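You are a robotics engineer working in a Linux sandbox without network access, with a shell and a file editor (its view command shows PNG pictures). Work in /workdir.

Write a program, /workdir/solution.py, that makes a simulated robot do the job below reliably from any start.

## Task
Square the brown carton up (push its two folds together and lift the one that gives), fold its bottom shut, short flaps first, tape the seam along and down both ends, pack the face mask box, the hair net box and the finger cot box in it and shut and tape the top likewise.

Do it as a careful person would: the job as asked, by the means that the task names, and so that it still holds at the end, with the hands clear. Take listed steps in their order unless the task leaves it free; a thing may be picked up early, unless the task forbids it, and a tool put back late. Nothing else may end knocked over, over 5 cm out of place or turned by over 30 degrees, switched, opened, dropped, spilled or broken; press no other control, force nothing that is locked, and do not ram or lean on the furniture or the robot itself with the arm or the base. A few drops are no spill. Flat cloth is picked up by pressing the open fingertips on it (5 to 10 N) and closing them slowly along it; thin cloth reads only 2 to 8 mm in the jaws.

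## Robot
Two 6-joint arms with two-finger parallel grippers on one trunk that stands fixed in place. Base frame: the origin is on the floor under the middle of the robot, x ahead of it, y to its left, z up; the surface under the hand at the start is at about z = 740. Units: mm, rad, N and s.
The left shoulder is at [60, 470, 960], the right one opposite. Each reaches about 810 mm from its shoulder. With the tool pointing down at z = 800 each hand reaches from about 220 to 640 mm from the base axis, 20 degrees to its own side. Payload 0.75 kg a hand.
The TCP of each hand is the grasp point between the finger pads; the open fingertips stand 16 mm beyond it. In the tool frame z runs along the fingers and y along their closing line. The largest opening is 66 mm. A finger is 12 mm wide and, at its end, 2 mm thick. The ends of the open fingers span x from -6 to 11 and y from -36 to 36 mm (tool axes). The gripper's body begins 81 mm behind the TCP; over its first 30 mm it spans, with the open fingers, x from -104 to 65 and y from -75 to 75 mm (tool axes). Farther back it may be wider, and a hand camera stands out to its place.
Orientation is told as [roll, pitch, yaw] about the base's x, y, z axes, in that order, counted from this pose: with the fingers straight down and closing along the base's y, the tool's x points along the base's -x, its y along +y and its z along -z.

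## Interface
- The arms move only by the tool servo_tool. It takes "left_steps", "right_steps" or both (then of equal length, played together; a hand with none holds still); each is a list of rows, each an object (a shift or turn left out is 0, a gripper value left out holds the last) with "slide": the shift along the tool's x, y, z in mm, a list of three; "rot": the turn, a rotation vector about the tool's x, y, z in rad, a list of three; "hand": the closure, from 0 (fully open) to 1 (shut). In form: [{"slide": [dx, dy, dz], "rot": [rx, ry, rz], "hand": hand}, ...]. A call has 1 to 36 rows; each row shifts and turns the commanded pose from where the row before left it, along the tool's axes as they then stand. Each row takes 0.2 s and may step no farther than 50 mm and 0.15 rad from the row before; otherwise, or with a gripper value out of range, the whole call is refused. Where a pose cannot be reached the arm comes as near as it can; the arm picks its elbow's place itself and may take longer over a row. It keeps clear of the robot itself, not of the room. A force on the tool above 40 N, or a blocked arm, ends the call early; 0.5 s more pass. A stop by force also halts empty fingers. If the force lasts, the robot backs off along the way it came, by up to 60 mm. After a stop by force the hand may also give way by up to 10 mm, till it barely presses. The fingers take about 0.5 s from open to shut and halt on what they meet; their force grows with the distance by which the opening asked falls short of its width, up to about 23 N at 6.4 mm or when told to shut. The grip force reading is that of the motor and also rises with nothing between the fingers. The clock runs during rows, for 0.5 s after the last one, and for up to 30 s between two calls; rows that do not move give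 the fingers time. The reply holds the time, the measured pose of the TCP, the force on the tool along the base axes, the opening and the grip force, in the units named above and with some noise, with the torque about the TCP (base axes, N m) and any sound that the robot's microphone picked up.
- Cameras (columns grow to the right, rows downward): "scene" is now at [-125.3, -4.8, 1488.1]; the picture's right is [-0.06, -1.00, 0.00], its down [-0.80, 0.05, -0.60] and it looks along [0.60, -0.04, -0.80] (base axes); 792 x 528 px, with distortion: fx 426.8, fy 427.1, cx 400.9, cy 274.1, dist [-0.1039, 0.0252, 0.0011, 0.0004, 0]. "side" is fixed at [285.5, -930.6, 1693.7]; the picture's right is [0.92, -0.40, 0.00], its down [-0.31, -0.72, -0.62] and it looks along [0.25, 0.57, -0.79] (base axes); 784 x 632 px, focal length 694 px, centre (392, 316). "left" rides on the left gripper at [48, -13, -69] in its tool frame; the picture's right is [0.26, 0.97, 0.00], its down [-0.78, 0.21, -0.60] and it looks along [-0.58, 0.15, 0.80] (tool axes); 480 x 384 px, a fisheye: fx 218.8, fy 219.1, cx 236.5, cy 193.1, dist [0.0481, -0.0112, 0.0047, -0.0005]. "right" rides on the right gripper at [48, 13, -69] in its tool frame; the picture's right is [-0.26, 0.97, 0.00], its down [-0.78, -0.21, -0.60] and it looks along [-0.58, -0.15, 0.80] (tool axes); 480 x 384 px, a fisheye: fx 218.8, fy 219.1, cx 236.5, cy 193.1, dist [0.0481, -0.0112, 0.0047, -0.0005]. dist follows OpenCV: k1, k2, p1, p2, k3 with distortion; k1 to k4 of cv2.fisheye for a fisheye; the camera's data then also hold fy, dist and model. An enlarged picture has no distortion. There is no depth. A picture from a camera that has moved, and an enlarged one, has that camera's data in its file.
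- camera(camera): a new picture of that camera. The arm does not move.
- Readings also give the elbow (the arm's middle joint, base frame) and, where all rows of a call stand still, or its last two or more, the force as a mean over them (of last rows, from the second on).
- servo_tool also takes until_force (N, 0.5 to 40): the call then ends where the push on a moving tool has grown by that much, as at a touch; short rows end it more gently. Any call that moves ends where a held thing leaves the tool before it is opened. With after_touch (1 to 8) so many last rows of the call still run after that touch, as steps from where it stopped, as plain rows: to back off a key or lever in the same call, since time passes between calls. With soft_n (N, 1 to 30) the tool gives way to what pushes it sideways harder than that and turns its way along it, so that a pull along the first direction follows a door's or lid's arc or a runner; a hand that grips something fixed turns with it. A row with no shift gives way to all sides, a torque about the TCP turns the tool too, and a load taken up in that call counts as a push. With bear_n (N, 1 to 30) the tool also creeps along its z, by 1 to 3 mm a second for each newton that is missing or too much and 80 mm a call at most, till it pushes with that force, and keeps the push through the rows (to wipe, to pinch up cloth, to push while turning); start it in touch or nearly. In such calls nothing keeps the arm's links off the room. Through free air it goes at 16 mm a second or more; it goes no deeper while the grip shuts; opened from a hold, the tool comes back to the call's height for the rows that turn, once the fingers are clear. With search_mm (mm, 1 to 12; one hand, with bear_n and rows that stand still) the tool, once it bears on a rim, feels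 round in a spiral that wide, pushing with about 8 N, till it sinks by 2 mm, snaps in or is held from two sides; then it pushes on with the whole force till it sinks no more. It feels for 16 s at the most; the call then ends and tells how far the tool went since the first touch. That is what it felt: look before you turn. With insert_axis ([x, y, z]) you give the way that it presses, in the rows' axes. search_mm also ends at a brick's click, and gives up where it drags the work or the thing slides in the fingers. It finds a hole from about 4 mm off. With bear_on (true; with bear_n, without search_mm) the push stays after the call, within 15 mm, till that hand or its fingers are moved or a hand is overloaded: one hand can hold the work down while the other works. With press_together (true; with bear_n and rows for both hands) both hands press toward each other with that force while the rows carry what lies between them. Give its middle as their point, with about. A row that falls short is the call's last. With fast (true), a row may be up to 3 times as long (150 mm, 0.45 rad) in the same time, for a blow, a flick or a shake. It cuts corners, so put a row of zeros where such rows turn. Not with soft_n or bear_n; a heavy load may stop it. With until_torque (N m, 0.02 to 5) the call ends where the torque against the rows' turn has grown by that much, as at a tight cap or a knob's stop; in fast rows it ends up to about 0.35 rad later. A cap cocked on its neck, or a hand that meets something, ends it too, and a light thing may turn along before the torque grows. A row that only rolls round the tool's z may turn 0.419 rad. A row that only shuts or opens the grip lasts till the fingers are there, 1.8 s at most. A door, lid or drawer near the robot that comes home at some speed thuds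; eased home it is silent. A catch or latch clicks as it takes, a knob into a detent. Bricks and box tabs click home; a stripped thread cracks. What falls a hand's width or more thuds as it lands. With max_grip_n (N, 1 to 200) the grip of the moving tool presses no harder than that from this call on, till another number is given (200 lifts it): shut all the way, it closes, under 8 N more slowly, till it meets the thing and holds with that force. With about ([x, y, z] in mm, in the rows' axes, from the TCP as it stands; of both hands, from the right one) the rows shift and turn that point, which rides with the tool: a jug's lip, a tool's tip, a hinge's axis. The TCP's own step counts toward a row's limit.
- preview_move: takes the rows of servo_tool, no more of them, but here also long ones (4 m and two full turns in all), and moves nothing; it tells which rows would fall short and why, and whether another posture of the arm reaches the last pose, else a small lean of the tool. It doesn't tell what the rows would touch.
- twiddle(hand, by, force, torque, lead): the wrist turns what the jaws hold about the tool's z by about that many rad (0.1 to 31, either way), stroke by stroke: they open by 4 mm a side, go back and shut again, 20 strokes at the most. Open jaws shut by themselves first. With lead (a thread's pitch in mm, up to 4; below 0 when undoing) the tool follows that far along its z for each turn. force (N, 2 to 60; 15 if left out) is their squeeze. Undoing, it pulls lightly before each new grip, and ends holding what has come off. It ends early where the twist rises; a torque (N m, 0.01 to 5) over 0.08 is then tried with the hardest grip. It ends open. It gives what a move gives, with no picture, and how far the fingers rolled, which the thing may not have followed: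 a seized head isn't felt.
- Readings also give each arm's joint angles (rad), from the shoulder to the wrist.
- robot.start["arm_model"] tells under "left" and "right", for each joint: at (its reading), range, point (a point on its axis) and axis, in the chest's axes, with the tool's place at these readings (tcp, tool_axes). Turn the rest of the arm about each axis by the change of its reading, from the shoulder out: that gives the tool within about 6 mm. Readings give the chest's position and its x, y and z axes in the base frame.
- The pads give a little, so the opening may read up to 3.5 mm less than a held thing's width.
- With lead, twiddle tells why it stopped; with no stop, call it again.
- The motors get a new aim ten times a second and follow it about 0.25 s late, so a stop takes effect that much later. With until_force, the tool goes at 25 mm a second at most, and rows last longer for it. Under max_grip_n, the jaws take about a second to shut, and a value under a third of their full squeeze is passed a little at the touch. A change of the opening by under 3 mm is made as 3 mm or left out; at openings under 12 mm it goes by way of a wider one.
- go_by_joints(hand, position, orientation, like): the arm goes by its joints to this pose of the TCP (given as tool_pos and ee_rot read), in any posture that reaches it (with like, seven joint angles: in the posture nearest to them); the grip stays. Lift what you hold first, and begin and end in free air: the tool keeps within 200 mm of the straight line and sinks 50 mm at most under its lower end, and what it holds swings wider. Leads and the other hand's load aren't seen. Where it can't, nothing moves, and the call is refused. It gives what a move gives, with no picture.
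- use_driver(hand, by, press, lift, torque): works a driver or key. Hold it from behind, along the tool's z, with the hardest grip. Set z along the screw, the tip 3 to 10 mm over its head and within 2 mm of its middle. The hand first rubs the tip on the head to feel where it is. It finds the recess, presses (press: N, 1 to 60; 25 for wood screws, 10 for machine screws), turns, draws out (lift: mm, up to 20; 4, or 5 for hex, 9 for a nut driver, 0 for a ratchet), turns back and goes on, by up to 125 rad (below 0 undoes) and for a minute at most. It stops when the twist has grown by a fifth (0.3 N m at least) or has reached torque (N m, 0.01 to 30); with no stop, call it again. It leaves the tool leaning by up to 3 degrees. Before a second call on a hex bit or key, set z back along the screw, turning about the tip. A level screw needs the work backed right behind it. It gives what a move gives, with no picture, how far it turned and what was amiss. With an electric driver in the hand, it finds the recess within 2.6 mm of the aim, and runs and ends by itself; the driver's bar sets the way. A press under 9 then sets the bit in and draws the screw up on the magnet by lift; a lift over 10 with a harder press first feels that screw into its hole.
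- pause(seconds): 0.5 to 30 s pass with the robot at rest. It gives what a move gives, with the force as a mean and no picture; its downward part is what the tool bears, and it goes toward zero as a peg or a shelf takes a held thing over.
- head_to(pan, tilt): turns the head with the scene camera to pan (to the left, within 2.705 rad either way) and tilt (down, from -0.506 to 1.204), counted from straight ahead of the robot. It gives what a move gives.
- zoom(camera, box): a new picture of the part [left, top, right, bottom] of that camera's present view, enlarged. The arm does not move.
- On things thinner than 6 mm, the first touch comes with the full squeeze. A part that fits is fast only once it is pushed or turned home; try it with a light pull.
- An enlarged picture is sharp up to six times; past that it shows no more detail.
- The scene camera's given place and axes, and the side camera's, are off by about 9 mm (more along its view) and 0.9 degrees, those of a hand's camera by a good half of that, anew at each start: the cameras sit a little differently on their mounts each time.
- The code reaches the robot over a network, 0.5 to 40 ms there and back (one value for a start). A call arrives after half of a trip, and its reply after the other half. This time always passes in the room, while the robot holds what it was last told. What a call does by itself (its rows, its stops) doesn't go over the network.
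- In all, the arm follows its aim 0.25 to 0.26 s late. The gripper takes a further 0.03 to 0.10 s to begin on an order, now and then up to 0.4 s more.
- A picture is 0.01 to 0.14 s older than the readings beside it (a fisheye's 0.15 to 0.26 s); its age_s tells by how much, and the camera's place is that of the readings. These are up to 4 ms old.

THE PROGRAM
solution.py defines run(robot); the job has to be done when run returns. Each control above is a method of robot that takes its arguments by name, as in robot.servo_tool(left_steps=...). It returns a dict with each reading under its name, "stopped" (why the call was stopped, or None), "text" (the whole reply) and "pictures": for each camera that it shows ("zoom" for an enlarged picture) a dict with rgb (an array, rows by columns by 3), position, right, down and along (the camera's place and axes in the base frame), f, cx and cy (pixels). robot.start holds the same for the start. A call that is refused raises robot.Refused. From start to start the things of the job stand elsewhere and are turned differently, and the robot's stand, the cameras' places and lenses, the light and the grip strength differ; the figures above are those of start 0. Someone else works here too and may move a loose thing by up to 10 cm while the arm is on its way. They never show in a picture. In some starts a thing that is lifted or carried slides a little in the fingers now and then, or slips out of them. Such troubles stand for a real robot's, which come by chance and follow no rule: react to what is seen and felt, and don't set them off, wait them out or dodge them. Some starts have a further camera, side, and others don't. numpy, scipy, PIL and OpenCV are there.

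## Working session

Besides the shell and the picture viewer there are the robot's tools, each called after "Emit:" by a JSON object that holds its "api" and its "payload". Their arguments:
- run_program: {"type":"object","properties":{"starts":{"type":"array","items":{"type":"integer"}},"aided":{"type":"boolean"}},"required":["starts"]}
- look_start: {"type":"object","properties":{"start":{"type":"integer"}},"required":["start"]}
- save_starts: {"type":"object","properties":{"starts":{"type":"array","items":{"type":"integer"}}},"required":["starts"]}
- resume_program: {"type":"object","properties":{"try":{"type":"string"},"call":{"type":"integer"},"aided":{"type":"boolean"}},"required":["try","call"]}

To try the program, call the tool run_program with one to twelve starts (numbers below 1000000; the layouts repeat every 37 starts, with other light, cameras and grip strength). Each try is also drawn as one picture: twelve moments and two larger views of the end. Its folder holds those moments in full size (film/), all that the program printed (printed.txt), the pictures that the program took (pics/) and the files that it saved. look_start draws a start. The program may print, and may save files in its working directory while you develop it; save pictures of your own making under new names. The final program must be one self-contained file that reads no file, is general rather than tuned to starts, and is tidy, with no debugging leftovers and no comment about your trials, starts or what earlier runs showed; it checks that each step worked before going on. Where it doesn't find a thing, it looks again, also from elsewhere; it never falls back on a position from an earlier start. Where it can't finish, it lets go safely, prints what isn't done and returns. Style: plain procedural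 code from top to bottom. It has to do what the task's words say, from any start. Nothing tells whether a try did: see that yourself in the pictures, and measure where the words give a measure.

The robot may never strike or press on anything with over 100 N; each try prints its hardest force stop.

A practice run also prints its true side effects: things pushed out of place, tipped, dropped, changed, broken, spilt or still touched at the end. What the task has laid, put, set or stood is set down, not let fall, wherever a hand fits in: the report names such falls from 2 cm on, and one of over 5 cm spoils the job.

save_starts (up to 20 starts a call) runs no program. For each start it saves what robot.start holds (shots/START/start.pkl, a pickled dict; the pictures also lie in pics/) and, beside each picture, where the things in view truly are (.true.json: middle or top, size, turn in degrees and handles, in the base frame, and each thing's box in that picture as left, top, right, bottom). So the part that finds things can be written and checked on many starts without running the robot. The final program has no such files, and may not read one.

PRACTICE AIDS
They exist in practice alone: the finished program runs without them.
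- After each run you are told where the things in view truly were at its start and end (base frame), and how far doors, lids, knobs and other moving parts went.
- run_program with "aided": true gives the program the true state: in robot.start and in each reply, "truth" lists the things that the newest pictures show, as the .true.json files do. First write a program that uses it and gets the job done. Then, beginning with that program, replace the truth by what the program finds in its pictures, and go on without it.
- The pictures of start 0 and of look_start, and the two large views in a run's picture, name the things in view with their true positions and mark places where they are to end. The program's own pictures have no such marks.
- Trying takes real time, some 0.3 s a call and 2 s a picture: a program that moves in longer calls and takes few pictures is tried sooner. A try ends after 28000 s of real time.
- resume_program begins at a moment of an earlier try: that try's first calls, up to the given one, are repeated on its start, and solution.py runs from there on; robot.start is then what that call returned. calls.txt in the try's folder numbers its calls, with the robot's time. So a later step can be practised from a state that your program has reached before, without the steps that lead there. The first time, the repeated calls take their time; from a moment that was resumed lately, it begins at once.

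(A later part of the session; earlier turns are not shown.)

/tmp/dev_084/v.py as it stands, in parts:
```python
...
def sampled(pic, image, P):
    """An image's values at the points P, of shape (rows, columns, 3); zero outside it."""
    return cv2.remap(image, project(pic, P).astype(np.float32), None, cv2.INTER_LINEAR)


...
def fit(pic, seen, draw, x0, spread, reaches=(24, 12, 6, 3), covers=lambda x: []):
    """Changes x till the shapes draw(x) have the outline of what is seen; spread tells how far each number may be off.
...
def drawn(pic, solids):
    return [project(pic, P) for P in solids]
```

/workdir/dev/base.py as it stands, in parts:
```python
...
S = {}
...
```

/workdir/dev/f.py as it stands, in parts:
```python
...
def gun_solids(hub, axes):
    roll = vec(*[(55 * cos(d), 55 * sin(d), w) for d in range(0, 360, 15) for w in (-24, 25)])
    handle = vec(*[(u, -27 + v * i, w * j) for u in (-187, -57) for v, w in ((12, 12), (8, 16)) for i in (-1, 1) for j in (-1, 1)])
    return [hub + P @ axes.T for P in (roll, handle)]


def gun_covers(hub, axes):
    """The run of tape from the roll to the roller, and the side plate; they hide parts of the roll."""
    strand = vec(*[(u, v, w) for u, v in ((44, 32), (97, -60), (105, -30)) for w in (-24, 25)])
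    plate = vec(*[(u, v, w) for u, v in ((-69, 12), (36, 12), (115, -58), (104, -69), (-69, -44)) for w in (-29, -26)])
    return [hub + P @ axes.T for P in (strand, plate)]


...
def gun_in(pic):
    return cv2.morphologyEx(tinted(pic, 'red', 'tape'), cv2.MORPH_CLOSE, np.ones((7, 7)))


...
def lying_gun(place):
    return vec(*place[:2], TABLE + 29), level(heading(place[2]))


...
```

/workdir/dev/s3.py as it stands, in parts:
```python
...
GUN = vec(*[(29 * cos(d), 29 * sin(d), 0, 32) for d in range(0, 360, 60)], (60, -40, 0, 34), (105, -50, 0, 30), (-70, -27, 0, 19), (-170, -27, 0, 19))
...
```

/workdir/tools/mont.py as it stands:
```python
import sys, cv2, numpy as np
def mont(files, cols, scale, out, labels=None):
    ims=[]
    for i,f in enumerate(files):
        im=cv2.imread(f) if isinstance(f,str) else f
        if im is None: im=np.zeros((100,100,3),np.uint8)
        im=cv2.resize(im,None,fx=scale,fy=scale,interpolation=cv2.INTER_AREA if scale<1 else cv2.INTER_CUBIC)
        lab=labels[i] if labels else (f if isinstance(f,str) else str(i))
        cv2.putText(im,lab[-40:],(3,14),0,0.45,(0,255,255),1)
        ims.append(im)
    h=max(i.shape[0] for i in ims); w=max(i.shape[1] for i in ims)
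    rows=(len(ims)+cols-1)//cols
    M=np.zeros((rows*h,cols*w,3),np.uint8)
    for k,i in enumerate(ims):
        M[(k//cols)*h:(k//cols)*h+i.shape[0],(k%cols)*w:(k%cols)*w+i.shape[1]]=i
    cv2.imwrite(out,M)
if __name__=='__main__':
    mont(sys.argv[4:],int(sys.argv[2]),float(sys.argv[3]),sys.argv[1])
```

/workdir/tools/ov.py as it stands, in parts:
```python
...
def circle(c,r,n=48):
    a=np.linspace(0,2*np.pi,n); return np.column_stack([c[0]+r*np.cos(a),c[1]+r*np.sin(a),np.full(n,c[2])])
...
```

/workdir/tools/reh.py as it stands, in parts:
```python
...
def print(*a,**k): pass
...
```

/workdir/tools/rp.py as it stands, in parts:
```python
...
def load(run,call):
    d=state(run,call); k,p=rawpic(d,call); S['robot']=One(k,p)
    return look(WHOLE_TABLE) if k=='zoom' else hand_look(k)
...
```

View /workdir/view/m.png

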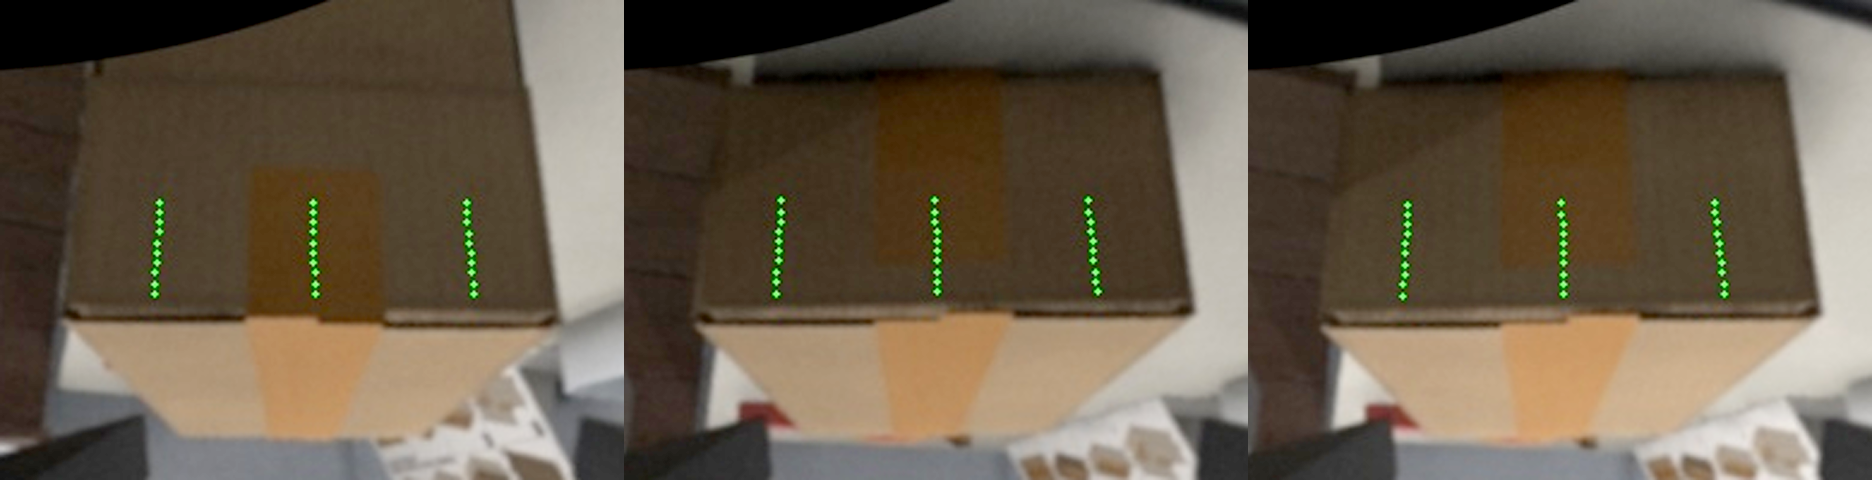

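```bash
cd /workdir; python3 - <<'E'
import re
for s in (5,21,35,20,8,31,26,10,19):
    L=open('runs/085_start%d/notes.txt'%s).read().split('\n')
    print('==',s)
    cur=None
    for i,l in enumerate(L):
        if re.match(r'\d+ -148 -33 >',l):
            seg=[]
            for m in L[i:i+12]:
                if re.match(r'\d+ -104 11 >',m) or (seg and re.match(r'\d+ -148 -33 >',m)): break
                if m.startswith('['): seg.append(m.replace('rip','r').replace('snap','S').replace(', ',''))
                elif '>' in m: seg.append(re.sub(r'th-\d+ ','',m.split('>')[1]).strip())
            print(l.split()[0],' | '.join(seg))
E
```

```text
== 5
305 -152 6 -24 psi1 c 5 -5 | [r] | -139 3 -38 psi7 c 5 -5 | [rr] | -138 2 2 psi7 c 5 -5 | -108 4 36 psi2 c 5 -5 | [r]
624 -146 -3 -28 psi0 c 6 -3 | [r] | -139 -3 -40 psi6 c 7 -3 | [rr] | [r] | -132 -1 11 psi6 c 14 0 | -110 -5 33 psi1 c 14 0
== 21
294 -150 -3 -31 psi0 c -1 -2 | [r] | -139 -3 -45 psi7 c -1 -2 | [r] | -138 -2 1 psi7 c -1 -2 | -110 -1 36 psi1 c -1 -2 | [r]
641 -147 -1 -27 psi-0 c 0 0 | [r] | -140 -1 -42 psi7 c 0 0 | [rr] | [r] | -136 1 5 psi8 c 0 0 | -104 -9 36 psi-0 c 0 0 | [r]
== 35
303 -148 -1 -30 psi-1 c 3 -5 | [r] | -140 0 -41 psi6 c 3 -4 | [r] | -139 2 0 psi6 c 3 -4 | -110 1 37 psi0 c 3 -4 | [r]
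634 -148 0 -28 psi-1 c 4 -2 | [r] | -140 -5 -41 psi5 c 4 -2 | [rr] | -140 -8 -2 psi7 c 4 -2 | [r] | -109 -5 35 psi0 c 4 -2
728 -145 -1 -29 psi-1 c 4 -2 | [r] | -139 -5 -42 psi5 c 4 -2 | [rr] | -139 -9 2 psi7 c 4 -2 | -106 -2 38 psi-1 c 4 -2 | [r]
== 20
316 -146 0 -29 psi-0 c 4 -3 | [r] | -140 4 -44 psi7 c 4 -3 | [r] | [r] | -137 4 4 psi7 c 4 -3 | -107 5 39 psi1 c 4 -3
626 -150 1 -33 psi0 c 5 -1 | [r] | -140 0 -48 psi6 c 5 -1 | [r] | -140 1 -1 psi6 c 5 -1 | -110 3 35 psi1 c 5 -1 | [r]
== 8
285 -149 -2 -30 psi-0 c 3 -4 | [r] | -141 -2 -44 psi7 c 3 -4 | [r] | -140 0 -2 psi7 c 3 -4 | -109 -1 35 psi1 c 3 -4 | [r]
348 -149 3 -29 psi-0 c 3 -5 | [r] | -138 2 -43 psi6 c 4 -5 | [r] | -140 3 -3 psi7 c 9 -3 | -110 1 37 psi0 c 9 -3 | [r]
448 -149 0 -28 psi0 c 4 -4 | [r] | -139 4 -47 psi7 c 4 -4 | [r] | -140 6 -4 psi8 c 4 -4 | -106 -3 35 psi1 c 4 -4 | [r]
775 -151 1 -28 psi0 c 4 -5 | [r] | -139 -4 -39 psi6 c 4 -5 | [rr] | [r] | -138 -3 6 psi8 c 4 -5 | -109 -4 37 psi1 c 4 -5 | [r]
== 31
326 -145 0 -24 psi-0 c 3 -2 | [r] | -139 0 -39 psi7 c 3 -2 | [rr] | [r] | -134 1 6 psi7 c 3 -2 | -106 -2 39 psi1 c 3 -2 | [r]
654 -146 -3 -25 psi-0 c 3 0 | [r] | -141 -3 -41 psi7 c 3 0 | [rr] | [r] | -139 -2 4 psi9 c 3 0 | -104 -3 37 psi0 c 3 0 | [r]
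== 26
307 -149 1 -29 psi-0 c 4 -4 | [r] | -139 1 -43 psi6 c 4 -4 | [r] | -139 5 1 psi7 c 4 -4 | -106 1 35 psi0 c 4 -3 | [r]
660 -149 -1 -24 psi-1 c 4 -1 | [r] | -140 4 -31 psi7 c 4 -1 | [r] | -134 6 7 psi7 c 5 -1 | -105 -4 41 psi-0 c 5 -1
== 10
316 -149 -4 -37 psi-0 c 0 -3 | [r] | -138 -3 -47 psi7 c 0 -3 | [r] | -140 -1 -7 psi8 c 0 -3 | -111 -1 30 psi1 c 0 -3 | [r]
634 -147 -6 -33 psi0 c 2 -1 | [r] | -140 -10 -42 psi7 c 2 -1 | [r] | -139 -14 -5 psi9 c 2 -1 | -106 -12 35 psi0 c 2 -1 | [Sr]
726 -145 -6 -33 psi-0 c 1 -1 | [r] | -139 -8 -43 psi7 c 2 -1 | [r] | -140 -13 -6 psi9 c 2 -1 | -110 -15 33 psi1 c 2 -1 | [Sr]
813 -146 -7 -32 psi-0 c 1 -1 | [r] | -141 -9 -42 psi7 c 2 -1 | [r] | -140 -15 -5 psi9 c 2 -1 | -110 -13 34 psi2 c 2 -1 | [Sr]
== 19
317 -149 -3 -34 psi-1 c 5 2 | [r] | -139 -2 -46 psi6 c 5 2 | [r] | -139 -1 -4 psi7 c 5 2 | -109 -3 32 psi0 c 5 2 | [r]
409 -150 -2 -34 psi-0 c 0 -3 | [rr] | -139 1 -45 psi6 c 6 -2 | [r] | -142 0 -4 psi7 c 6 -2 | -111 2 35 psi0 c 3 -6 | [r]
498 -150 -10 -34 psi-1 c 7 8 | [r] | -140 -10 -45 psi7 c 9 9 | [r] | -140 -9 -3 psi7 c 9 9 | -113 -8 31 psi0 c 9 9 | [r]
```

```bash
cd /workdir; awk '/MARK 3/{f=1} f' runs/085_start19/notes.txt | cut -c1-150 | head -120
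```

```text
192 MARK 3
198 SEEN carton [362 -193 -63 86 42 0 -1 0] bad0.04 d0.5 c[366 -197 876] yaw-63 sh86 B-/-0/-0/1 T-/-0/0/-
207 pinched c[368 -196 877] yaw-63 sh86 B43/-0/-0/1 T0/-0/0/0 | l p[252 -172 1005] e[-2 0 3] r0.3 F[-3 10 0] w2
210 swing 20 5.3 lag 3 c[368 -195 876] yaw-62 sh86 B43/16/-0/1 T0/-0/0/0
211 swing 50 5.3 lag 2 c[366 -192 876] yaw-62 sh88 B43/47/0/0 T0/-0/0/0
212 swing 80 4.9 lag -1 c[366 -192 876] yaw-62 sh88 B43/81/0/0 T0/-0/0/0
213 swing 108 4.1 lag -3 c[366 -192 876] yaw-62 sh88 B43/113/0/0 T0/-0/0/0
218 back c[369 -193 876] yaw-62 sh87 B43/58/0/-1 T0/-0/1/0 | r p[469 -205 997] e[3 2 -4] r0.1 F[8 3 2] w3
223 left c[370 -194 877] yaw-62 sh88 B95/58/-1/-1 T0/-0/1/1 | l p[319 -128 936] e[-2 1 -2] r0.3 F[1 -1 5] w15
225 cage c[367 -194 876] yaw-64 sh88 B99/92/-1/-0 T1/-0/2/0 | r p[462 -214 941] e[5 -2 4] r0.9 F[4 0 10] w29
226 tilt c[369 -192 876] yaw-64 sh88 B100/116/-1/46 T1/-0/-0/2 | r p[455 -208 931] e[1 7 7] r1.7 F[0 2 13] w31
228 off c[370 -192 876] yaw-64 sh88 B85/117/-1/47 T1/-0/-0/2
236 nip c[371 -191 876] yaw-64 sh88 B85/118/-1/48 T1/-0/-0/2 | l p[346 -70 972] e[-2 0 -2] r0.7 F[-3 3 -1] w4
238 out c[370 -194 876] yaw-64 sh88 B84/103/-1/42 T1/-0/0/1
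239 rolled c[369 -198 878] yaw-63 sh88 B88/96/-1/69 T1/-0/0/1 | l p[328 -80 948] e[-2 -2 7] r1.3 F[-2 4 5] w4
246 on c[367 -196 876] yaw-64 sh88 B88/89/-1/77 T1/-0/2/1 | r p[397 -179 960] e[0 2 6] r0.9 F[3 3 12] w40
249 down c[367 -196 876] yaw-64 sh88 B90/90/-1/90 T1/-0/2/1 | r p[395 -180 946] e[-1 2 1] r0.5 F[2 3 20] w40
256 swing 12 6.5 lag 0 c[368 -196 876] yaw-64 sh88 B90/90/11/90 T1/-0/1/2
258 swing 30 8.4 lag 4 c[369 -195 876] yaw-64 sh88 B90/90/25/90 T1/-0/0/2
259 swing 50 7.7 lag -3 c[369 -195 876] yaw-64 sh88 B90/90/53/90 T1/-0/0/2
260 swing 70 6.5 lag -5 c[368 -195 876] yaw-64 sh88 B90/90/76/90 T1/-0/1/2
261 swing 86 6.1 lag -1 c[367 -196 876] yaw-64 sh88 B90/90/89/90 T1/-0/1/2
262 straddle c[367 -196 876] yaw-64 sh88 B90/90/90/90 T1/-0/1/2 | l p[332 -114 943] e[2 2 2] r0.8 F[3 -4 17] w60
263 away c[360 -194 878] yaw-64 sh88 B90/90/89/90 T1/-0/2/1
264 MARK 4
267 SEEN carton [363 -193 -66 89 90 90 90 90] bad0.32 d0.7 c[360 -194 878] yaw-64 sh88 B90/90/89/90 T1/-0/2/1
269 SEEN tape gun [506 -629 7] bad0.27 d0.4
271 SEEN tape gun right [508 -631 6] bad0.47 d0.9 err[-5. 1.]
282 gripped c[359 -193 878] yaw-64 sh88 B90/90/89/90 T1/-/2/1 | r p[399 -669 777] e[-2 1 -1] r0.6 F[-2 2 1] w22
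282 PLAN ground [508 -631 21] cost0.07 [1 1 1 1]
283 slid c[359 -193 878] yaw-64 sh88 B90/90/89/90 T1/-/2/1 | r p[414 -696 778] e[0 0 0] r0.4 F[-5 3 3] w22
287 SEEN tape gun [508 -626 21] bad0.27 d0.5 err[-6. 3.]
289 SEEN tape gun right [510 -628 21] bad0.43 d0.8 err[-5. 1.]
294 gripped c[359 -193 878] yaw-64 sh88 B90/90/88/90 T1/-/2/1 | r p[416 -691 777] e[0 1 -1] r0.3 F[-1 0 2] w22
297 hard c[359 -193 878] yaw-64 sh88 B90/90/88/90 T1/-/2/1 | r p[549 -642 1017] e[3 1 -7] r0.9 F[5 -2 -5] w22
298 GUN [-132 -28 -1 -46 0 0] bad0.30 true th-46 psi0 sp[-130 -22 -10] rollerr[1 5 -8]
301 GUN [-131 -28 -4 -46 0 0] bad0.26 true th-46 psi0 sp[-124 -22 -10] rollerr[7 6 -6]
303 -40 28 > -27 9 24 th-46 psi-1 c -1 -3
[rip]
304 -40 4 > -39 11 15 th-46 psi2 c 2 -1
[rip, rip, rip]
[rip]
306 85 4 > 76 8 17 th-45 psi4 c 4 2
[snap]
309 GUN [-129 -27 -5 -45 0 -1] bad0.38 true th-46 psi0 sp[-124 -21 -11] rollerr[4 4 -4]
314 brace c[366 -196 876] yaw-64 sh88 B90/90/90/90 T1/-/2/1 | l p[391 -83 944] e[-1 -1 1] r0.5 F[4 -5 21] w24
317 -148 -33 > -149 -3 -34 th-45 psi-1 c 5 2
[rip]
318 -124 -33 > -139 -2 -46 th-46 psi6 c 5 2
[rip]
320 -124 3 > -139 -1 -4 th-46 psi7 c 5 2
324 -104 35 > -109 -3 32 th-46 psi0 c 5 2
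[rip]
325 -104 11 > -111 -2 15 th-46 psi0 c 5 2
[rip, rip, rip, rip, rip]
[rip, rip, rip]
328 118 11 > 116 4 15 th-46 psi0 c 5 2
331 GUN [-136 -24 -4 -46 0 0] bad0.37 true th-46 psi-0 sp[-125 -23 -10] rollerr[11 2 -6]
334 160 -2 > 164 4 -5 th-46 psi-1 c 5 2
335 136 -2 > 138 3 -9 th-46 psi-1 c 3 1
[snap, rip]
337 136 -42 > 139 5 -48 th-46 psi-2 c 3 0
340 160 -2 > 168 -3 -8 th-46 psi-2 c 2 0
341 136 -2 > 140 -2 -10 th-46 psi-2 c 0 -3
343 136 -42 > 140 0 -48 th-46 psi-2 c -3 -6
347 160 -2 > 175 23 -6 th-45 psi-2 c -3 -6
348 136 -2 > 142 17 -10 th-46 psi-2 c -3 -6
350 136 -42 > 144 18 -52 th-46 psi-2 c -6 -9
353 160 -2 > 176 13 -9 th-46 psi-2 c -6 -9
354 136 -2 > 142 10 -12 th-46 psi-3 c -6 -9
356 136 -42 > 144 8 -51 th-47 psi-3 c -9 -11
359 160 -2 > 181 -5 -12 th-46 psi-3 c -9 -12
360 136 -2 > 142 -10 -13 th-47 psi-3 c -9 -12
362 136 -42 > 140 -9 -52 th-46 psi-3 c -9 -12
365 160 -2 > 184 43 -21 th-45 psi-5 c -9 -12
366 136 -2 > 147 36 -23 th-45 psi-5 c -9 -12
368 136 -42 > 147 34 -62 th-46 psi-5 c -9 -11
369 AGAIN the tape does not stick
370 PLAN ground [500 -620 20] cost0.00 [1 1 1 1]
[snap]
372 GUN [-141 -27 -3 -49 -1 -1] bad0.42 true th-49 psi-0 sp[-140 -23 -12] rollerr[1 3 -6]
374 nose c[349 -189 876] yaw-72 sh88 B90/90/90/90 T1/-/2/2 | r p[561 -629 1001] e[1 -2 4] r0.6 F[1 -1 -1] w22
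376 laid c[349 -189 876] yaw-72 sh88 B90/90/90/90 T1/-/2/2 | r p[375 -697 778] e[-1 -3 6] r0.6 F[-4 3 6] w22
381 SEEN tape gun [488 -624 20] bad0.23 d0.5
383 SEEN carton [346 -187 -73 88 90 90 90 90] bad0.05 d0.6 c[348 -189 876] yaw-72 sh88 B90/90/90/90 T1/-0/2/2
385 SEEN tape gun [488 -624 20] bad0.23 d0.5
387 SEEN tape gun right [488 -626 19] bad0.45 d0.8 err[-5. 1.]
392 gripped c[349 -189 876] yaw-72 sh88 B90/90/90/90 T1/-/2/2 | r p[393 -688 777] e[0 0 -1] r0.2 F[0 -2 2] w22
392 PLAN ground [488 -626 19] cost0.00 [1 1 1 1]
395 hard c[349 -189 876] yaw-72 sh88 B90/90/90/90 T1/-/2/2 | r p[527 -646 1021] e[2 -4 -3] r0.8 F[6 -4 -5] w22
396 GUN [-133 -28 0 -46 0 0] bad0.34 true th-46 psi1 sp[-131 -23 -8] rollerr[1 4 -10]
398 GUN [-128 -28 -4 -45 -1 -1] bad0.38 true th-46 psi0 sp[-124 -22 -10] rollerr[3 0 -2]
405 brace c[343 -188 876] yaw-72 sh88 B90/90/90/90 T1/-/2/1 | l p[390 -81 943] e[0 1 0] r0.5 F[-1 1 19] w25
409 -148 -33 > -150 -2 -34 th-46 psi-0 c 0 -3
[rip, rip]
410 -124 -33 > -139 1 -45 th-46 psi6 c 6 -2
[rip]
412 -124 3 > -142 0 -4 th-46 psi7 c 6 -2
416 -104 35 > -111 2 35 th-46 psi0 c 3 -6
[rip]
417 -104 11 > -110 4 13 th-46 psi0 c 2 -7
[rip, rip, rip]
[rip, rip, rip, rip]
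420 118 11 > 109 2 16 th-46 psi0 c 6 -2
423 GUN [-135 -25 -2 -46 0 0] bad0.26 true th-46 psi-1 sp[-125 -24 -9] rollerr[10 2 -8]
426 160 -2 > 167 13 -3 th-45 psi-0 c 3 -6
427 136 -2 > 136 10 0 th-45 psi-0 c 2 -8
429 136 -42 > 139 16 -44 th-46 psi-1 c -1 -14
431 160 -2 > 172 14 -4 th-45 psi-2 c -1 -14
432 136 -2 > 138 5 0 th-46 psi-1 c -1 -14
434 136 -42 > 140 10 -44 th-45 psi-1 c -3 -16
437 160 -2 > 173 31 -5 th-45 psi-2 c -3 -16
438 136 -2 > 141 26 -2 th-45 psi-2 c -3 -16
440 136 -42 > 143 27 -46 th-46 psi-2 c -5 -19
442 160 -2 > 177 26 -6 th-45 psi-2 c -5 -19
443 136 -2 > 141 17 -2 th-45 psi-2 c -5 -19
445 136 -42 > 142 19 -44 th-45 psi-2 c -7 -20
447 160 -2 > 180 9 -8 th-45 psi-2 c -7 -20
448 136 -2 > 142 0 -1 th-45 psi-2 c -7 -20
450 136 -42 > 140 -2 -44 th-46 psi-2 c -7 -20
```

```bash
cd /workdir; cat > tools/strokes.py <<'E'
import re,sys,glob
run,key=sys.argv[1],sys.argv[2]
for f in sorted(glob.glob('runs/%s_start*/notes.txt'%run)):
    L=open(f).read().split('\n'); print('==',f.split('/')[1]); g=''
    for i,l in enumerate(L):
        if ' GUN ' in l: g=l[l.find('rollerr'):]
        if 'AGAIN' in l or 'FAILED' in l: print('   ',l[:80])
        if ' TAPE ' in l and int(l.split()[-1])<10: print('   ',l[:120])
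        if re.match(r'\d+ %s >'%key,l):
            seg=[]
            for m in L[i:i+10]:
                if seg and (re.match(r'\d+ %s >'%key,m) or not (m.startswith('[') or '>' in m)): break
                if m.startswith('['): seg.append(m.replace('rip','r').replace('snap','S').replace(', ',''))
                elif '>' in m: seg.append(m.split('>')[1].strip().replace('psi','p').replace('th',''))
            print(l.split()[0],g[7:],' | '.join(seg))
E
python3 tools/strokes.py 085 '160 -2' | awk '/start19/{exit} 1'; python3 tools/strokes.py 085 '160 -2' | awk '/start20/{f=1} f'
```

```text
== 085_start10
332 [8 1 -3] 167 5 -5 -44 p-0 c 0 -2 | 138 4 -7 -44 p-0 c 0 -2 | [r] | 138 4 -50 -44 p-2 c 0 -3
338 [8 1 -3] 169 -1 -10 -43 p-1 c 0 -3 | 138 -5 -9 -44 p-1 c -1 -3 | [rr] | 138 -3 -50 -44 p-1 c -2 -4 | [S]
650 [8 2 -3] 166 0 2 -47 p0 c 2 -1 | [r] | 138 -1 -6 -46 p-1 c 1 -1 | [r] | 138 -1 -46 -46 p-1 c 1 -1 | [S]
    672 TAPE 35 28 27 25 17 17 8 14 9 8 11 12 13 17 14 18 19 18 23 26 min 7
    676 TAPE 1 1 3 16 30 27 30 29 29 28 min 1
    678 AGAIN the tape does not lie along the seam and down both ends
741 [7 2 -1] 164 0 0 -47 p0 c 2 -1 | [r] | 138 -1 -7 -47 p-1 c 1 -2 | [rr] | 138 -3 -49 -47 p-1 c 1 -1 | [S]
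    763 TAPE 33 30 25 23 15 19 11 12 9 10 12 9 13 12 17 16 18 21 21 24 min 8
    767 TAPE 1 2 3 15 31 30 30 28 32 31 min 1
    769 AGAIN the tape does not lie along the seam and down both ends
828 [8 2 -1] 164 0 0 -47 p0 c 2 -1 | [r] | 138 -1 -5 -47 p-1 c 1 -1 | [rr] | 138 0 -48 -47 p-2 c 1 -1 | [S]
    850 TAPE 33 30 25 26 15 15 9 12 10 9 12 11 12 15 15 16 17 19 22 25 min 9
    854 TAPE 1 2 5 18 27 28 27 28 27 27 min 1
    FAILED the tape does not lie along the seam and down both ends
== 085_start12
    FAILED the finger cot box cannot be seen
== 085_start20
333 [7 0 2] 162 -2 -3 -42 p-1 c 5 -2 | [r] | 138 -1 -9 -42 p-1 c 2 -4 | [rr] | 138 0 -44 -42 p-2 c 2 -5 | [S]
642 [7 -2 0] 161 -1 2 -44 p-0 c 5 -1 | [r] | 138 -3 -8 -45 p-2 c 4 -2 | [rr] | 138 -1 -45 -44 p-3 c 4 -3 | [S]
== 085_start21
311 [4 -1 -2] 165 3 -5 -45 p-0 c -1 -1 | [r] | 138 4 -9 -44 p-1 c -3 -3 | [r] | 139 6 -46 -44 p-2 c -4 -5 | [S]
    431 AGAIN a move was stopped: stopped in row 6 (left hand): the held thing left 
659 [5 1 -2] 166 3 -1 -49 p-1 c 0 0 | [r] | 138 2 -3 -49 p-1 c 0 0 | [r] | 139 5 -46 -48 p-2 c 0 0 | [S]
    680 TAPE 24 26 26 17 18 9 13 11 13 13 15 18 19 20 22 21 26 29 31 37 min 9
== 085_start26
323 [8 -2 1] 162 -2 -3 -45 p-1 c 4 -2 | [r] | 138 -1 -9 -45 p-1 c 2 -4 | [rr] | 138 0 -45 -45 p-1 c 1 -5 | [S]
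    420 AGAIN a move was stopped: stopped in row 14 (right hand): the force on the t
703 [8 -2 0] 160 -1 -1 -47 p-0 c 5 -1 | [r] | 132 0 10 -47 p-1 c 4 -1 | 134 2 8 -48 p8 c 4 -1 | [r]
711 [8 -2 0] 168 -10 -19 -47 p-6 c 4 -1 | [r] | 137 -8 -19 -47 p-6 c 3 -2 | [rSr] | [r] | 138 -6 -62 -47 p-6 c 3 -3 | [S]
    733 TAPE 21 13 10 10 11 13 16 17 18 20 24 22 28 27 31 35 38 44 44 44 min 9
    737 TAPE 24 22 19 20 21 21 21 19 8 13 min 8
== 085_start31
346 [8 -2 -2] 165 1 -2 -43 p-1 c 3 -1 | [r] | 138 4 -7 -43 p-1 c 2 -2 | [r] | 137 3 -45 -43 p-2 c 2 -2 | [S]
671 [8 1 -2] 167 4 -3 -42 p-1 c 3 0 | [r] | 139 0 -8 -42 p-2 c 3 0 | [r] | 138 -3 -45 -43 p-2 c 3 0 | [S]
== 085_start35
320 [8 0 0] 165 3 -3 -45 p-0 c 3 -4 | [r] | 138 2 -9 -44 p-2 c 2 -6 | [rr] | 139 3 -46 -45 p-1 c 0 -8 | [S]
651 [7 0 1] 163 -1 -1 -46 p-1 c 4 -2 | [r] | 135 -3 6 -46 p-1 c 4 -2 | [rSr] | 138 -7 -79 -46 p-7 c 2 -4 | [S]
    678 TAPE 64 59 57 9 6 5 7 5 6 21 min 5
    678 AGAIN the tape does not lie along the seam and down both ends
748 [8 0 -1] 166 2 -4 -47 p-1 c 4 -2 | [r] | 137 -3 -11 -47 p-3 c 3 -4 | [rr] | [Sr] | 137 -5 -50 -48 p-3 c 3 -4 | [S]
== 085_start5
320 [12 1 -1] 168 4 -3 -46 p-0 c 5 -4 | [r] | 139 1 -8 -46 p-1 c 4 -5 | [r] | 139 5 -43 -45 p-1 c 2 -8 | [S]
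645 [12 2 2] 159 -3 -3 -41 p-0 c 14 0 | [r] | 138 -3 -8 -40 p-1 c 11 -5 | [rr] | 137 -4 -43 -41 p-0 c 11 -5 | [S]
    666 TAPE 28 28 22 21 11 16 8 13 11 13 15 17 17 19 18 21 25 24 26 31 min 8
== 085_start8
303 [8 -2 4] 165 -1 -3 -46 p-1 c 3 -3 | [r] | 139 -3 -7 -47 p-2 c 1 -4 | [rr] | 139 0 -46 -46 p-2 c 0 -6
    307 AGAIN a move was stopped: stopped in row 3 (right hand): the held thing left
365 [9 0 1] 159 0 -3 -46 p-0 c 9 -3 | 141 7 -3 -46 p-1 c 0 -14 | 143 10 -45 -46 p-1 c -2 -16
373 [9 0 1] 172 6 -3 -46 p-1 c -2 -16 | 141 3 -4 -46 p-1 c -4 -18 | 143 6 -43 -46 p-1 c -5 -19
378 [9 0 1] 178 21 -7 -46 p-1 c -5 -19 | 144 3 -8 -50 p-2 c -5 -19 | 144 1 -51 -50 p-3 c -5 -19 | [S]
385 [9 0 1] 179 -1 -9 -50 p-3 c -5 -20 | 142 -8 -8 -51 p-2 c -5 -19 | 142 -5 -49 -50 p-3 c -5 -20
394 [9 0 1] 181 -22 -11 -50 p-3 c -6 -20 | 141 -24 -8 -50 p-3 c -6 -20 | 139 -26 -48 -50 p-2 c -6 -20
403 [9 0 1] 181 20 -8 -50 p-3 c -6 -20 | 147 15 -10 -51 p-3 c -6 -20 | 146 12 -49 -51 p-2 c -6 -20
    407 AGAIN the tape does not stick
466 [8 -1 2] 166 3 -4 -50 p-1 c 4 -4 | [r] | 138 8 -11 -49 p-3 c 3 -5 | [r] | 139 11 -50 -49 p-3 c 1 -8 | [S]
792 [8 1 1] 165 1 -4 -48 p-1 c 4 -5 | [r] | 138 1 -9 -48 p-2 c 4 -5 | [rr] | 139 1 -49 -48 p-2 c 3 -6 | [S]
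    814 TAPE 28 27 21 22 11 14 8 10 13 14 13 17 19 19 21 25 24 30 31 35 min 8
```

```bash
cd /workdir; cat tools/rp.py; ls runs/085_start19/ov_*gun* runs/085_start19/ov_*tape*; ls runs/085_start19/pics | tail -5
```

```text
"""offline replay of pictures: exec this, then load(run, call) -> developed picture, with S as it was"""
import pickle,glob,json,os,sys,time
src=''.join(open('/workdir/dev/%s.py'%f).read() for f in ('base','v','f','cal','dbg','s1','s2','s3','s4')); exec(src)
exec(open('/workdir/tools/mont.py').read().split("if __name__")[0])
np.set_printoptions(suppress=True,linewidth=200,precision=2)
log_reply=lambda r:None
LOGS={}
def rundir(run): return glob.glob('/workdir/runs/'+run)[0] if glob.glob('/workdir/runs/'+run) else glob.glob('/workdir/runs/'+run+'*')[0]
def state(run,call):
    d=rundir(run)
    if d not in LOGS: LOGS[d]=[(l[0],pickle.loads(l[2])) for l in pickle.load(open(d+'/log.pkl','rb'))]
    for r,s in LOGS[d]:
        if 'left_tool_pos' in r: last=r
        if 'truth' in r: tr=r['truth']
        if s['n']==call: break
    S.clear(); S.update(pickle.loads(pickle.dumps(s))); S['last']=last
    try: S['truth']=tr
    except NameError: pass
    return d
def rawpic(d,call):
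    C=[int(l.split()[0]) for l in open(d+'/calls.txt') if l.split()[-1] in ('zoom','camera')]; f=sorted(glob.glob(d+'/pics/*.png'),key=lambda f:int(f.split('/')[-1].split('_')[0]))[C.index(call)-len(C)]; p=json.load(open(f[:-3]+'json')); p['rgb']=cv2.imread(f)[:,:,::-1].copy()
    for k in ('position','right','down','along'): p[k]=np.array(p[k],float)
    return f.split('_')[-1][:-4],p
class One:
    def __init__(s,k,p): s.r={'pictures':{k:p}}
    def zoom(s,**k): return s.r
    def camera(s,**k): return s.r
def load(run,call):
    d=state(run,call); k,p=rawpic(d,call); S['robot']=One(k,p)
    return look(WHOLE_TABLE) if k=='zoom' else hand_look(k)
def show(ims,cols=3,w=560,names=None):
    mont([cv2.resize(i,(w,int(w*i.shape[0]/i.shape[1])),interpolation=cv2.INTER_AREA) for i in ims],cols,1,'/workdir/view/m.png',names or ['']*len(ims))
runs/085_start19/ov_046_tape.jpg
runs/085_start19/ov_119_tape.jpg
runs/085_start19/ov_269_tape.jpg
runs/085_start19/ov_271_tape.jpg
runs/085_start19/ov_287_tape.jpg
runs/085_start19/ov_289_tape.jpg
runs/085_start19/ov_298_gun.jpg
runs/085_start19/ov_301_gun.jpg
runs/085_start19/ov_309_gun.jpg
runs/085_start19/ov_331_gun.jpg
runs/085_start19/ov_372_gun.jpg
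runs/085_start19/ov_381_tape.jpg
runs/085_start19/ov_385_tape.jpg
runs/085_start19/ov_387_tape.jpg
runs/085_start19/ov_396_gun.jpg
runs/085_start19/ov_398_gun.jpg
runs/085_start19/ov_423_gun.jpg
runs/085_start19/ov_461_gun.jpg
runs/085_start19/ov_470_tape.jpg
runs/085_start19/ov_474_tape.jpg
runs/085_start19/ov_476_tape.jpg
runs/085_start19/ov_485_gun.jpg
runs/085_start19/ov_487_gun.jpg
runs/085_start19/ov_511_gun.jpg
537_zoom.png
539_zoom.json
539_zoom.png
564_zoom.json
564_zoom.png
```

```bash
cd /workdir; cat > /tmp/g.py <<'E'
exec(open('/workdir/tools/rp.py').read())
ims=[]
for run,call in (('085_start19',381),('085_start5',119),('085_start10',668)):
    pic=load(run,call)
    x=S['place']['tape gun']
    # refit
    x,_,bad=fit(pic,gun_in(pic),lambda x: drawn(pic,gun_solids(*lying_gun(x))),x,(20,20,6),covers=lambda x: drawn(pic,gun_covers(*lying_gun(x))[:1]))
    hub,A=lying_gun(x)
    U,V=np.meshgrid(np.arange(20,150,.22),np.arange(40,-100,-.22))
    P=hub+np.dstack([U,V,U*0+24])@A.T
    im=sampled(pic,pic['rgb'],P)[:,:,::-1].copy()
    im=np.clip((im/255.)**.7*290,0,255).astype(np.uint8)
    for u in range(40,150,20):
        for v in range(-80,40,20):
            cv2.circle(im,(int((u-20)/.22),int((40-v)/.22)),2,(0,255,0),-1)
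    cv2.circle(im,(int(85/.22),int(97/.22)),int(15/.22),(255,0,0),1)
    ims.append(im)
cv2.imwrite('view/m.png',np.hstack(ims))
E
python3 /tmp/g.py
```

```text
(no output)
```

View /workdir/view/m.png

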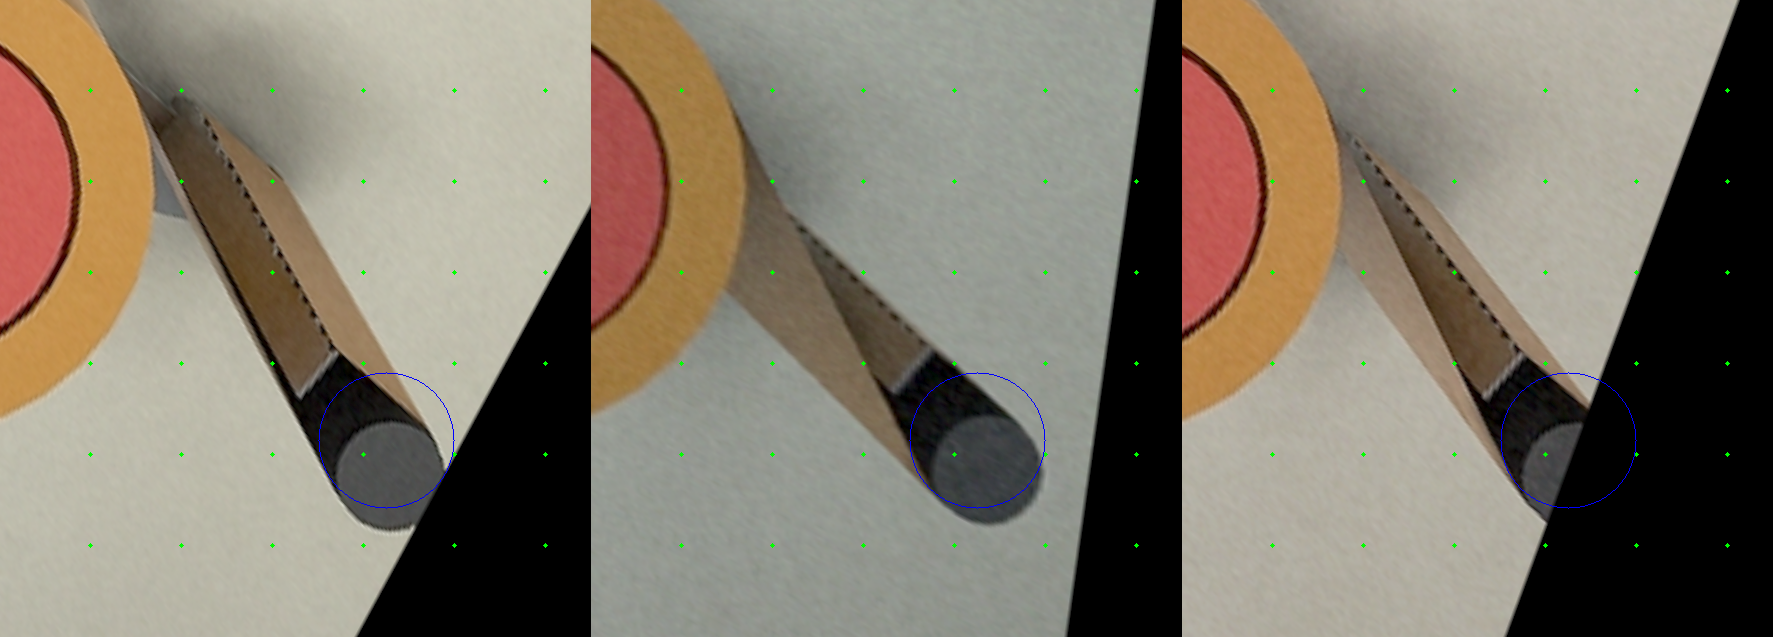

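```bash
cd /workdir; cat dev/e30.py; cut -c1-170 runs/083_start25/notes.txt | head -90
```

```text
def true_grip():
    if 'DRY' in globals(): return
    o, M = true_gun()
    th = math.degrees(math.atan2(-M[0, 0], M[2, 0]))
    g = least_squares(lambda g: np.r_[gun_in_hand(g)[0] - o, 100 * rotv(gun_in_hand(g)[1].T @ M)], S['grip']).x
    hold_gun(g)


def trial(*a, **k):
    try:
        trial_(*a, **k)
    except Failed as why:
        print('fail', str(why)[:50])


def trial_(c, e, start, end, dip, push, lat=0, tilt=0, yaw=0, step=4):
    a = np.cross(Z, e)
    def at(s, h):
        p, R = gun_at(c + a * lat, e, s, h, dip)
        P = p + R @ S['point']['right']; M = turn(e, tilt) @ turn(Z, yaw)
        return P + M @ (p - P), M @ R
    def where():
        (p, R), (o, M) = pose('right'), true_gun(); B = np.array([e, a, Z]); w = B @ (R @ M)[:, 2]
        return ' '.join('%d' % v for v in np.round(B @ (p + R @ (o + M @ ROLLER) - true_carton()[0] - Z * 52.75))) + ' t%.0f y%.0f' % (np.degrees(w[2]), -np.degrees(w[0]))
    off = -unit(vec(push @ e, push[2])) * 24
    go('right', at(*(start + off)), step=12, rest=2); true_grip()
    go('right', at(*(start + off)), rest=1); settle('right')
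    S['heard'] = []
    go('right', at(*start), step=6, rest=2, push=push); w0 = where(); h0 = ' '.join(S['heard']).count('rip')
    go('right', at(*end), step=step, rest=1); w1 = where(); f = force('right')
    go('right', at(*(end + off * 2)), step=10, push=NOTHING)
    print('lat%d t%d y%d F%.1f dip%d st%d:' % (lat, tilt, yaw, np.linalg.norm(push), dip, step), w0, '>', w1, h0, ''.join(x[0] for x in S['heard'] if x), f.round().astype(int))
    go('right', at(*(start + off * 2)), step=20)


def test(robot):
    restore(robot)
    c, e, a = stand()
    true_grip()
    carry_gun(c, e, (-165, -35, -8), step=15)
    for F in (4, 6, 9):
        trial(c, e, vec(-124, -40), vec(-124, -2), -8, e * F)
    for lat in (-18, -12, 12, 18):
        trial(c, e, vec(-124, -40), vec(-124, -2), -8, e * 9, lat)
    carry_gun(c, e, (-155, -2, -8), (-150, 44, 0), step=12)
    A, B = vec(-50, 11), vec(50, 11)
    for lat in (0, 10, 14, 18, 24, -10, -14, -18):
        trial(c, e, A, B, 10, -Z * 5, lat)
    for F in (1, 2, 3.5, 8):
        trial(c, e, A, B, 10, -Z * F)
    for t in (5, 10, -5, -10):
        trial(c, e, A, B, 10, -Z * 5, tilt=t)
    for y in (8, 16, -8):
        trial(c, e, A, B, 10, -Z * 5, yaw=y)
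    for dip in (-5, 25, 45, 60):
        trial(c, e, A, B, dip, -Z * 5)
    for st in (2, 10):
        trial(c, e, A, B, 10, -Z * 5, step=st)
[rip, rip]
[snap]
[rip, rip]
[snap]
[rip]
[rip]
[snap]
[rip, rip]
[snap]
[rip, rip]
[snap]
[rip]
[rip, rip, rip, rip]
[snap]
[rip]
[rip, rip, rip]
[snap, rip]
[rip, rip, rip, rip, rip]
[snap]
[rip]
[rip, rip, rip, rip]
[snap]
[rip]
[rip, rip, rip, rip]
[snap]
[rip]
[rip, rip, rip]
[snap]
[rip]
[rip, rip, rip, rip]
[snap]
[rip]
[rip, rip, rip, rip]
[snap]
[rip]
[rip, rip, rip]
[rip]
[snap]
[rip]
[rip, rip, rip, rip]
[snap]
[rip]
[rip, rip]
[rip]
[rip, rip, rip, rip]
[snap]
[rip]
[rip, rip, rip, rip]
[snap]
[rip]
[rip, rip, rip, rip]
[snap]
[rip]
[rip, rip, rip, rip, rip]
[snap]
[rip]
[rip, rip, rip, rip]
[snap]
[rip]
[rip, rip, rip, rip]
[snap]
[rip]
[rip, rip, rip, rip]
[snap]
[rip]
[rip, rip, rip]
[snap]
[rip]
[rip, rip, rip]
[snap]
[rip]
[rip, rip]
[rip, rip]
[rip]
[snap]
[rip]
[rip, rip]
[snap]
```

```bash
cd /workdir; cut -c1-120 runs/083_start25/printed.txt; awk '/^(306|307) /{f=1} f' runs/085_start8/notes.txt | cut -c1-140 | head -24
```

```text
lat0 t0 y0 F4.0 dip-8 st4: -140 2 -48 t0 y0 > -142 5 -10 t1 y0 0  [-3 -4 -9]
lat0 t0 y0 F6.0 dip-8 st4: -142 2 -51 t0 y0 > -139 3 -10 t1 y-0 0 rr [ -3  -3 -10]
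lat0 t0 y0 F9.0 dip-8 st4: -140 0 -53 t-0 y-1 > -140 1 -12 t-0 y-1 0 rr [-4 -2 -9]
lat-18 t0 y0 F9.0 dip-8 st4: -142 -14 -52 t0 y-1 > -140 -17 -13 t-0 y-1 0  [-3 -1 -8]
lat-12 t0 y0 F9.0 dip-8 st4: -141 -7 -52 t1 y-0 > -140 -9 -12 t1 y-0 1 rr [-4 -1 -9]
lat12 t0 y0 F9.0 dip-8 st4: -140 4 -53 t-2 y-1 > -141 7 -12 t-2 y-1 0 rr [-4 -3 -9]
lat18 t0 y0 F9.0 dip-8 st4: -139 3 -54 t-4 y-1 > -139 2 -13 t-4 y-2 0 rr [-5 -4 -9]
lat0 t0 y0 F5.0 dip10 st4: -52 1 15 t-0 y0 > 41 0 15 t-0 y1 1 rrrrr [2 3 6]
lat10 t0 y0 F5.0 dip10 st4: -52 13 15 t1 y-0 > 38 14 15 t1 y1 1 rrrr [3 3 6]
lat14 t0 y0 F5.0 dip10 st4: -54 17 15 t1 y0 > 36 17 15 t1 y1 0  [0 3 5]
lat18 t0 y0 F5.0 dip10 st4: -52 21 15 t0 y0 > 38 21 15 t0 y1 0  [1 2 6]
lat24 t0 y0 F5.0 dip10 st4: -51 27 15 t0 y0 > 38 27 15 t0 y1 0  [1 2 7]
lat-10 t0 y0 F5.0 dip10 st4: -52 -6 15 t0 y0 > 40 -6 15 t0 y1 1 srrrrrr [2 3 8]
lat-14 t0 y0 F5.0 dip10 st4: -52 -10 15 t0 y0 > 38 -10 15 t1 y1 1 rrrrr [1 3 5]
lat-18 t0 y0 F5.0 dip10 st4: -56 -14 15 t1 y0 > 40 -12 15 t1 y0 1 rrrrr [2 3 6]
lat0 t0 y0 F1.0 dip10 st4: -57 6 15 t1 y0 > 41 6 15 t1 y0 1 rrrr [2 3 2]
lat0 t0 y0 F2.0 dip10 st4: -54 7 15 t1 y0 > 39 8 15 t1 y0 1 rrrrr [2 2 3]
lat0 t0 y0 F3.5 dip10 st4: -55 4 15 t0 y0 > 38 8 15 t1 y0 1 rrrrr [2 3 7]
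lat0 t0 y0 F8.0 dip10 st4: -54 1 15 t-0 y0 > 30 0 15 t-0 y1 1 rrrrr [1 2 9]
lat0 t5 y0 F5.0 dip10 st4: -54 8 16 t6 y0 > 39 8 16 t7 y-0 1 rrrrr [1 2 6]
lat0 t10 y0 F5.0 dip10 st4: -57 7 17 t11 y-0 > 35 15 17 t13 y-0 1 rrr [1 3 6]
lat0 t-5 y0 F5.0 dip10 st4: -50 8 16 t-4 y0 > 39 9 15 t-4 y0 1 rrrrr [2 2 7]
lat0 t-10 y0 F5.0 dip10 st4: -52 1 17 t-11 y0 > 36 -12 18 t-14 y2 1 rrrrr [2 4 7]
lat0 t0 y8 F5.0 dip10 st4: -54 3 15 t0 y8 > 37 7 15 t1 y8 1 rrrrr [0 2 4]
lat0 t0 y16 F5.0 dip10 st4: -55 7 15 t1 y16 > 33 5 15 t1 y16 1 rrrrrr [-3  1  3]
lat0 t0 y-8 F5.0 dip10 st4: -57 3 15 t1 y-8 > 35 3 15 t-0 y-7 1 rrrrr [0 4 8]
lat0 t0 y0 F5.0 dip-5 st4: -56 2 14 t0 y0 > 42 5 13 t0 y1 1 rrrrr [1 5 6]
lat0 t0 y0 F5.0 dip25 st4: -52 8 16 t1 y-0 > 26 8 16 t1 y-0 1 rrrrr [-3  1  2]
lat0 t0 y0 F5.0 dip45 st4: -53 5 16 t0 y-1 > 32 3 17 t-0 y-0 1 rrrr [-5  2 -2]
lat0 t0 y0 F5.0 dip60 st4: -56 1 15 t-0 y0 > 35 0 16 t-0 y0 1 rrrr [-5  2  0]
lat0 t0 y0 F5.0 dip10 st2: -54 4 15 t1 y0 > 34 -2 15 t-0 y0 1 rrrrrr [1 3 6]
lat0 t0 y0 F5.0 dip10 st10: -55 1 15 t0 y-0 > 37 -2 15 t0 y0 1 rrr [2 4 6]
306 136 -42 > 139 0 -46 th-46 psi-2 c 0 -6
STOP 307 stopped in row 3 (right hand): the held thing left the tool; the commanded pose is now the measured one
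[snap]
307 AGAIN a move was stopped: stopped in row 3 (right hand): the held thing left the tool; the commanded pose is now the measured one
309 SEEN carton [352 -177 -66 88 90 90 90 90] bad0.08 d0.5 c[349 -181 876] yaw-66 sh88 B90/90/90/90 T0/-/1/1
311 SEEN tape gun [371 -447 62] bad0.21 d0.4 err[2. 7.]
313 SEEN tape gun right [375 -449 62] bad0.42 d0.9 err[6. 6.]
320 gripped c[349 -181 876] yaw-66 sh88 B90/90/90/90 T0/-/1/1 | r p[346 -557 776] e[-2 2 -1] r0.6 F[1 1 0] w22
320 PLAN ground [345 -419 62] cost0.10 [1 1 1 1]
321 slid c[349 -181 876] yaw-66 sh88 B90/90/90/90 T0/-/1/1 | r p[323 -533 782] e[5 -4 4] r1.5 F[0 -1 2] w22
325 SEEN tape gun [348 -421 60] bad0.23 d0.4 err[2. 8.]
327 SEEN tape gun right [353 -422 60] bad0.41 d1.0 err[7. 7.]
332 gripped c[349 -181 876] yaw-66 sh88 B90/90/90/90 T0/-/1/1 | r p[321 -531 777] e[0 1 0] r0.2 F[0 0 0] w22
335 hard c[349 -181 876] yaw-66 sh88 B90/90/90/90 T0/-/1/1 | r p[391 -409 1028] e[0 1 4] r1.2 F[0 -1 -2] w22
336 GUN [-129 -27 0 -46 0 1] bad0.38 true th-46 psi-0 sp[-125 -28 4] rollerr[5 -2 5]
338 GUN [-128 -26 0 -45 0 0] bad0.31 true th-46 psi0 sp[-123 -23 2] rollerr[4 3 4]
345 brace c[349 -181 876] yaw-66 sh88 B90/90/90/90 T0/-/1/1 | l p[381 -65 946] e[-1 1 3] r0.4 F[4 -4 17] w24
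348 -148 -33 > -149 3 -29 th-45 psi-0 c 3 -5
[rip]
349 -124 -33 > -138 2 -43 th-46 psi6 c 4 -5
[rip]
351 -124 3 > -140 3 -3 th-45 psi7 c 9 -3
355 -104 35 > -110 1 37 th-46 psi0 c 9 -3
[rip]
```

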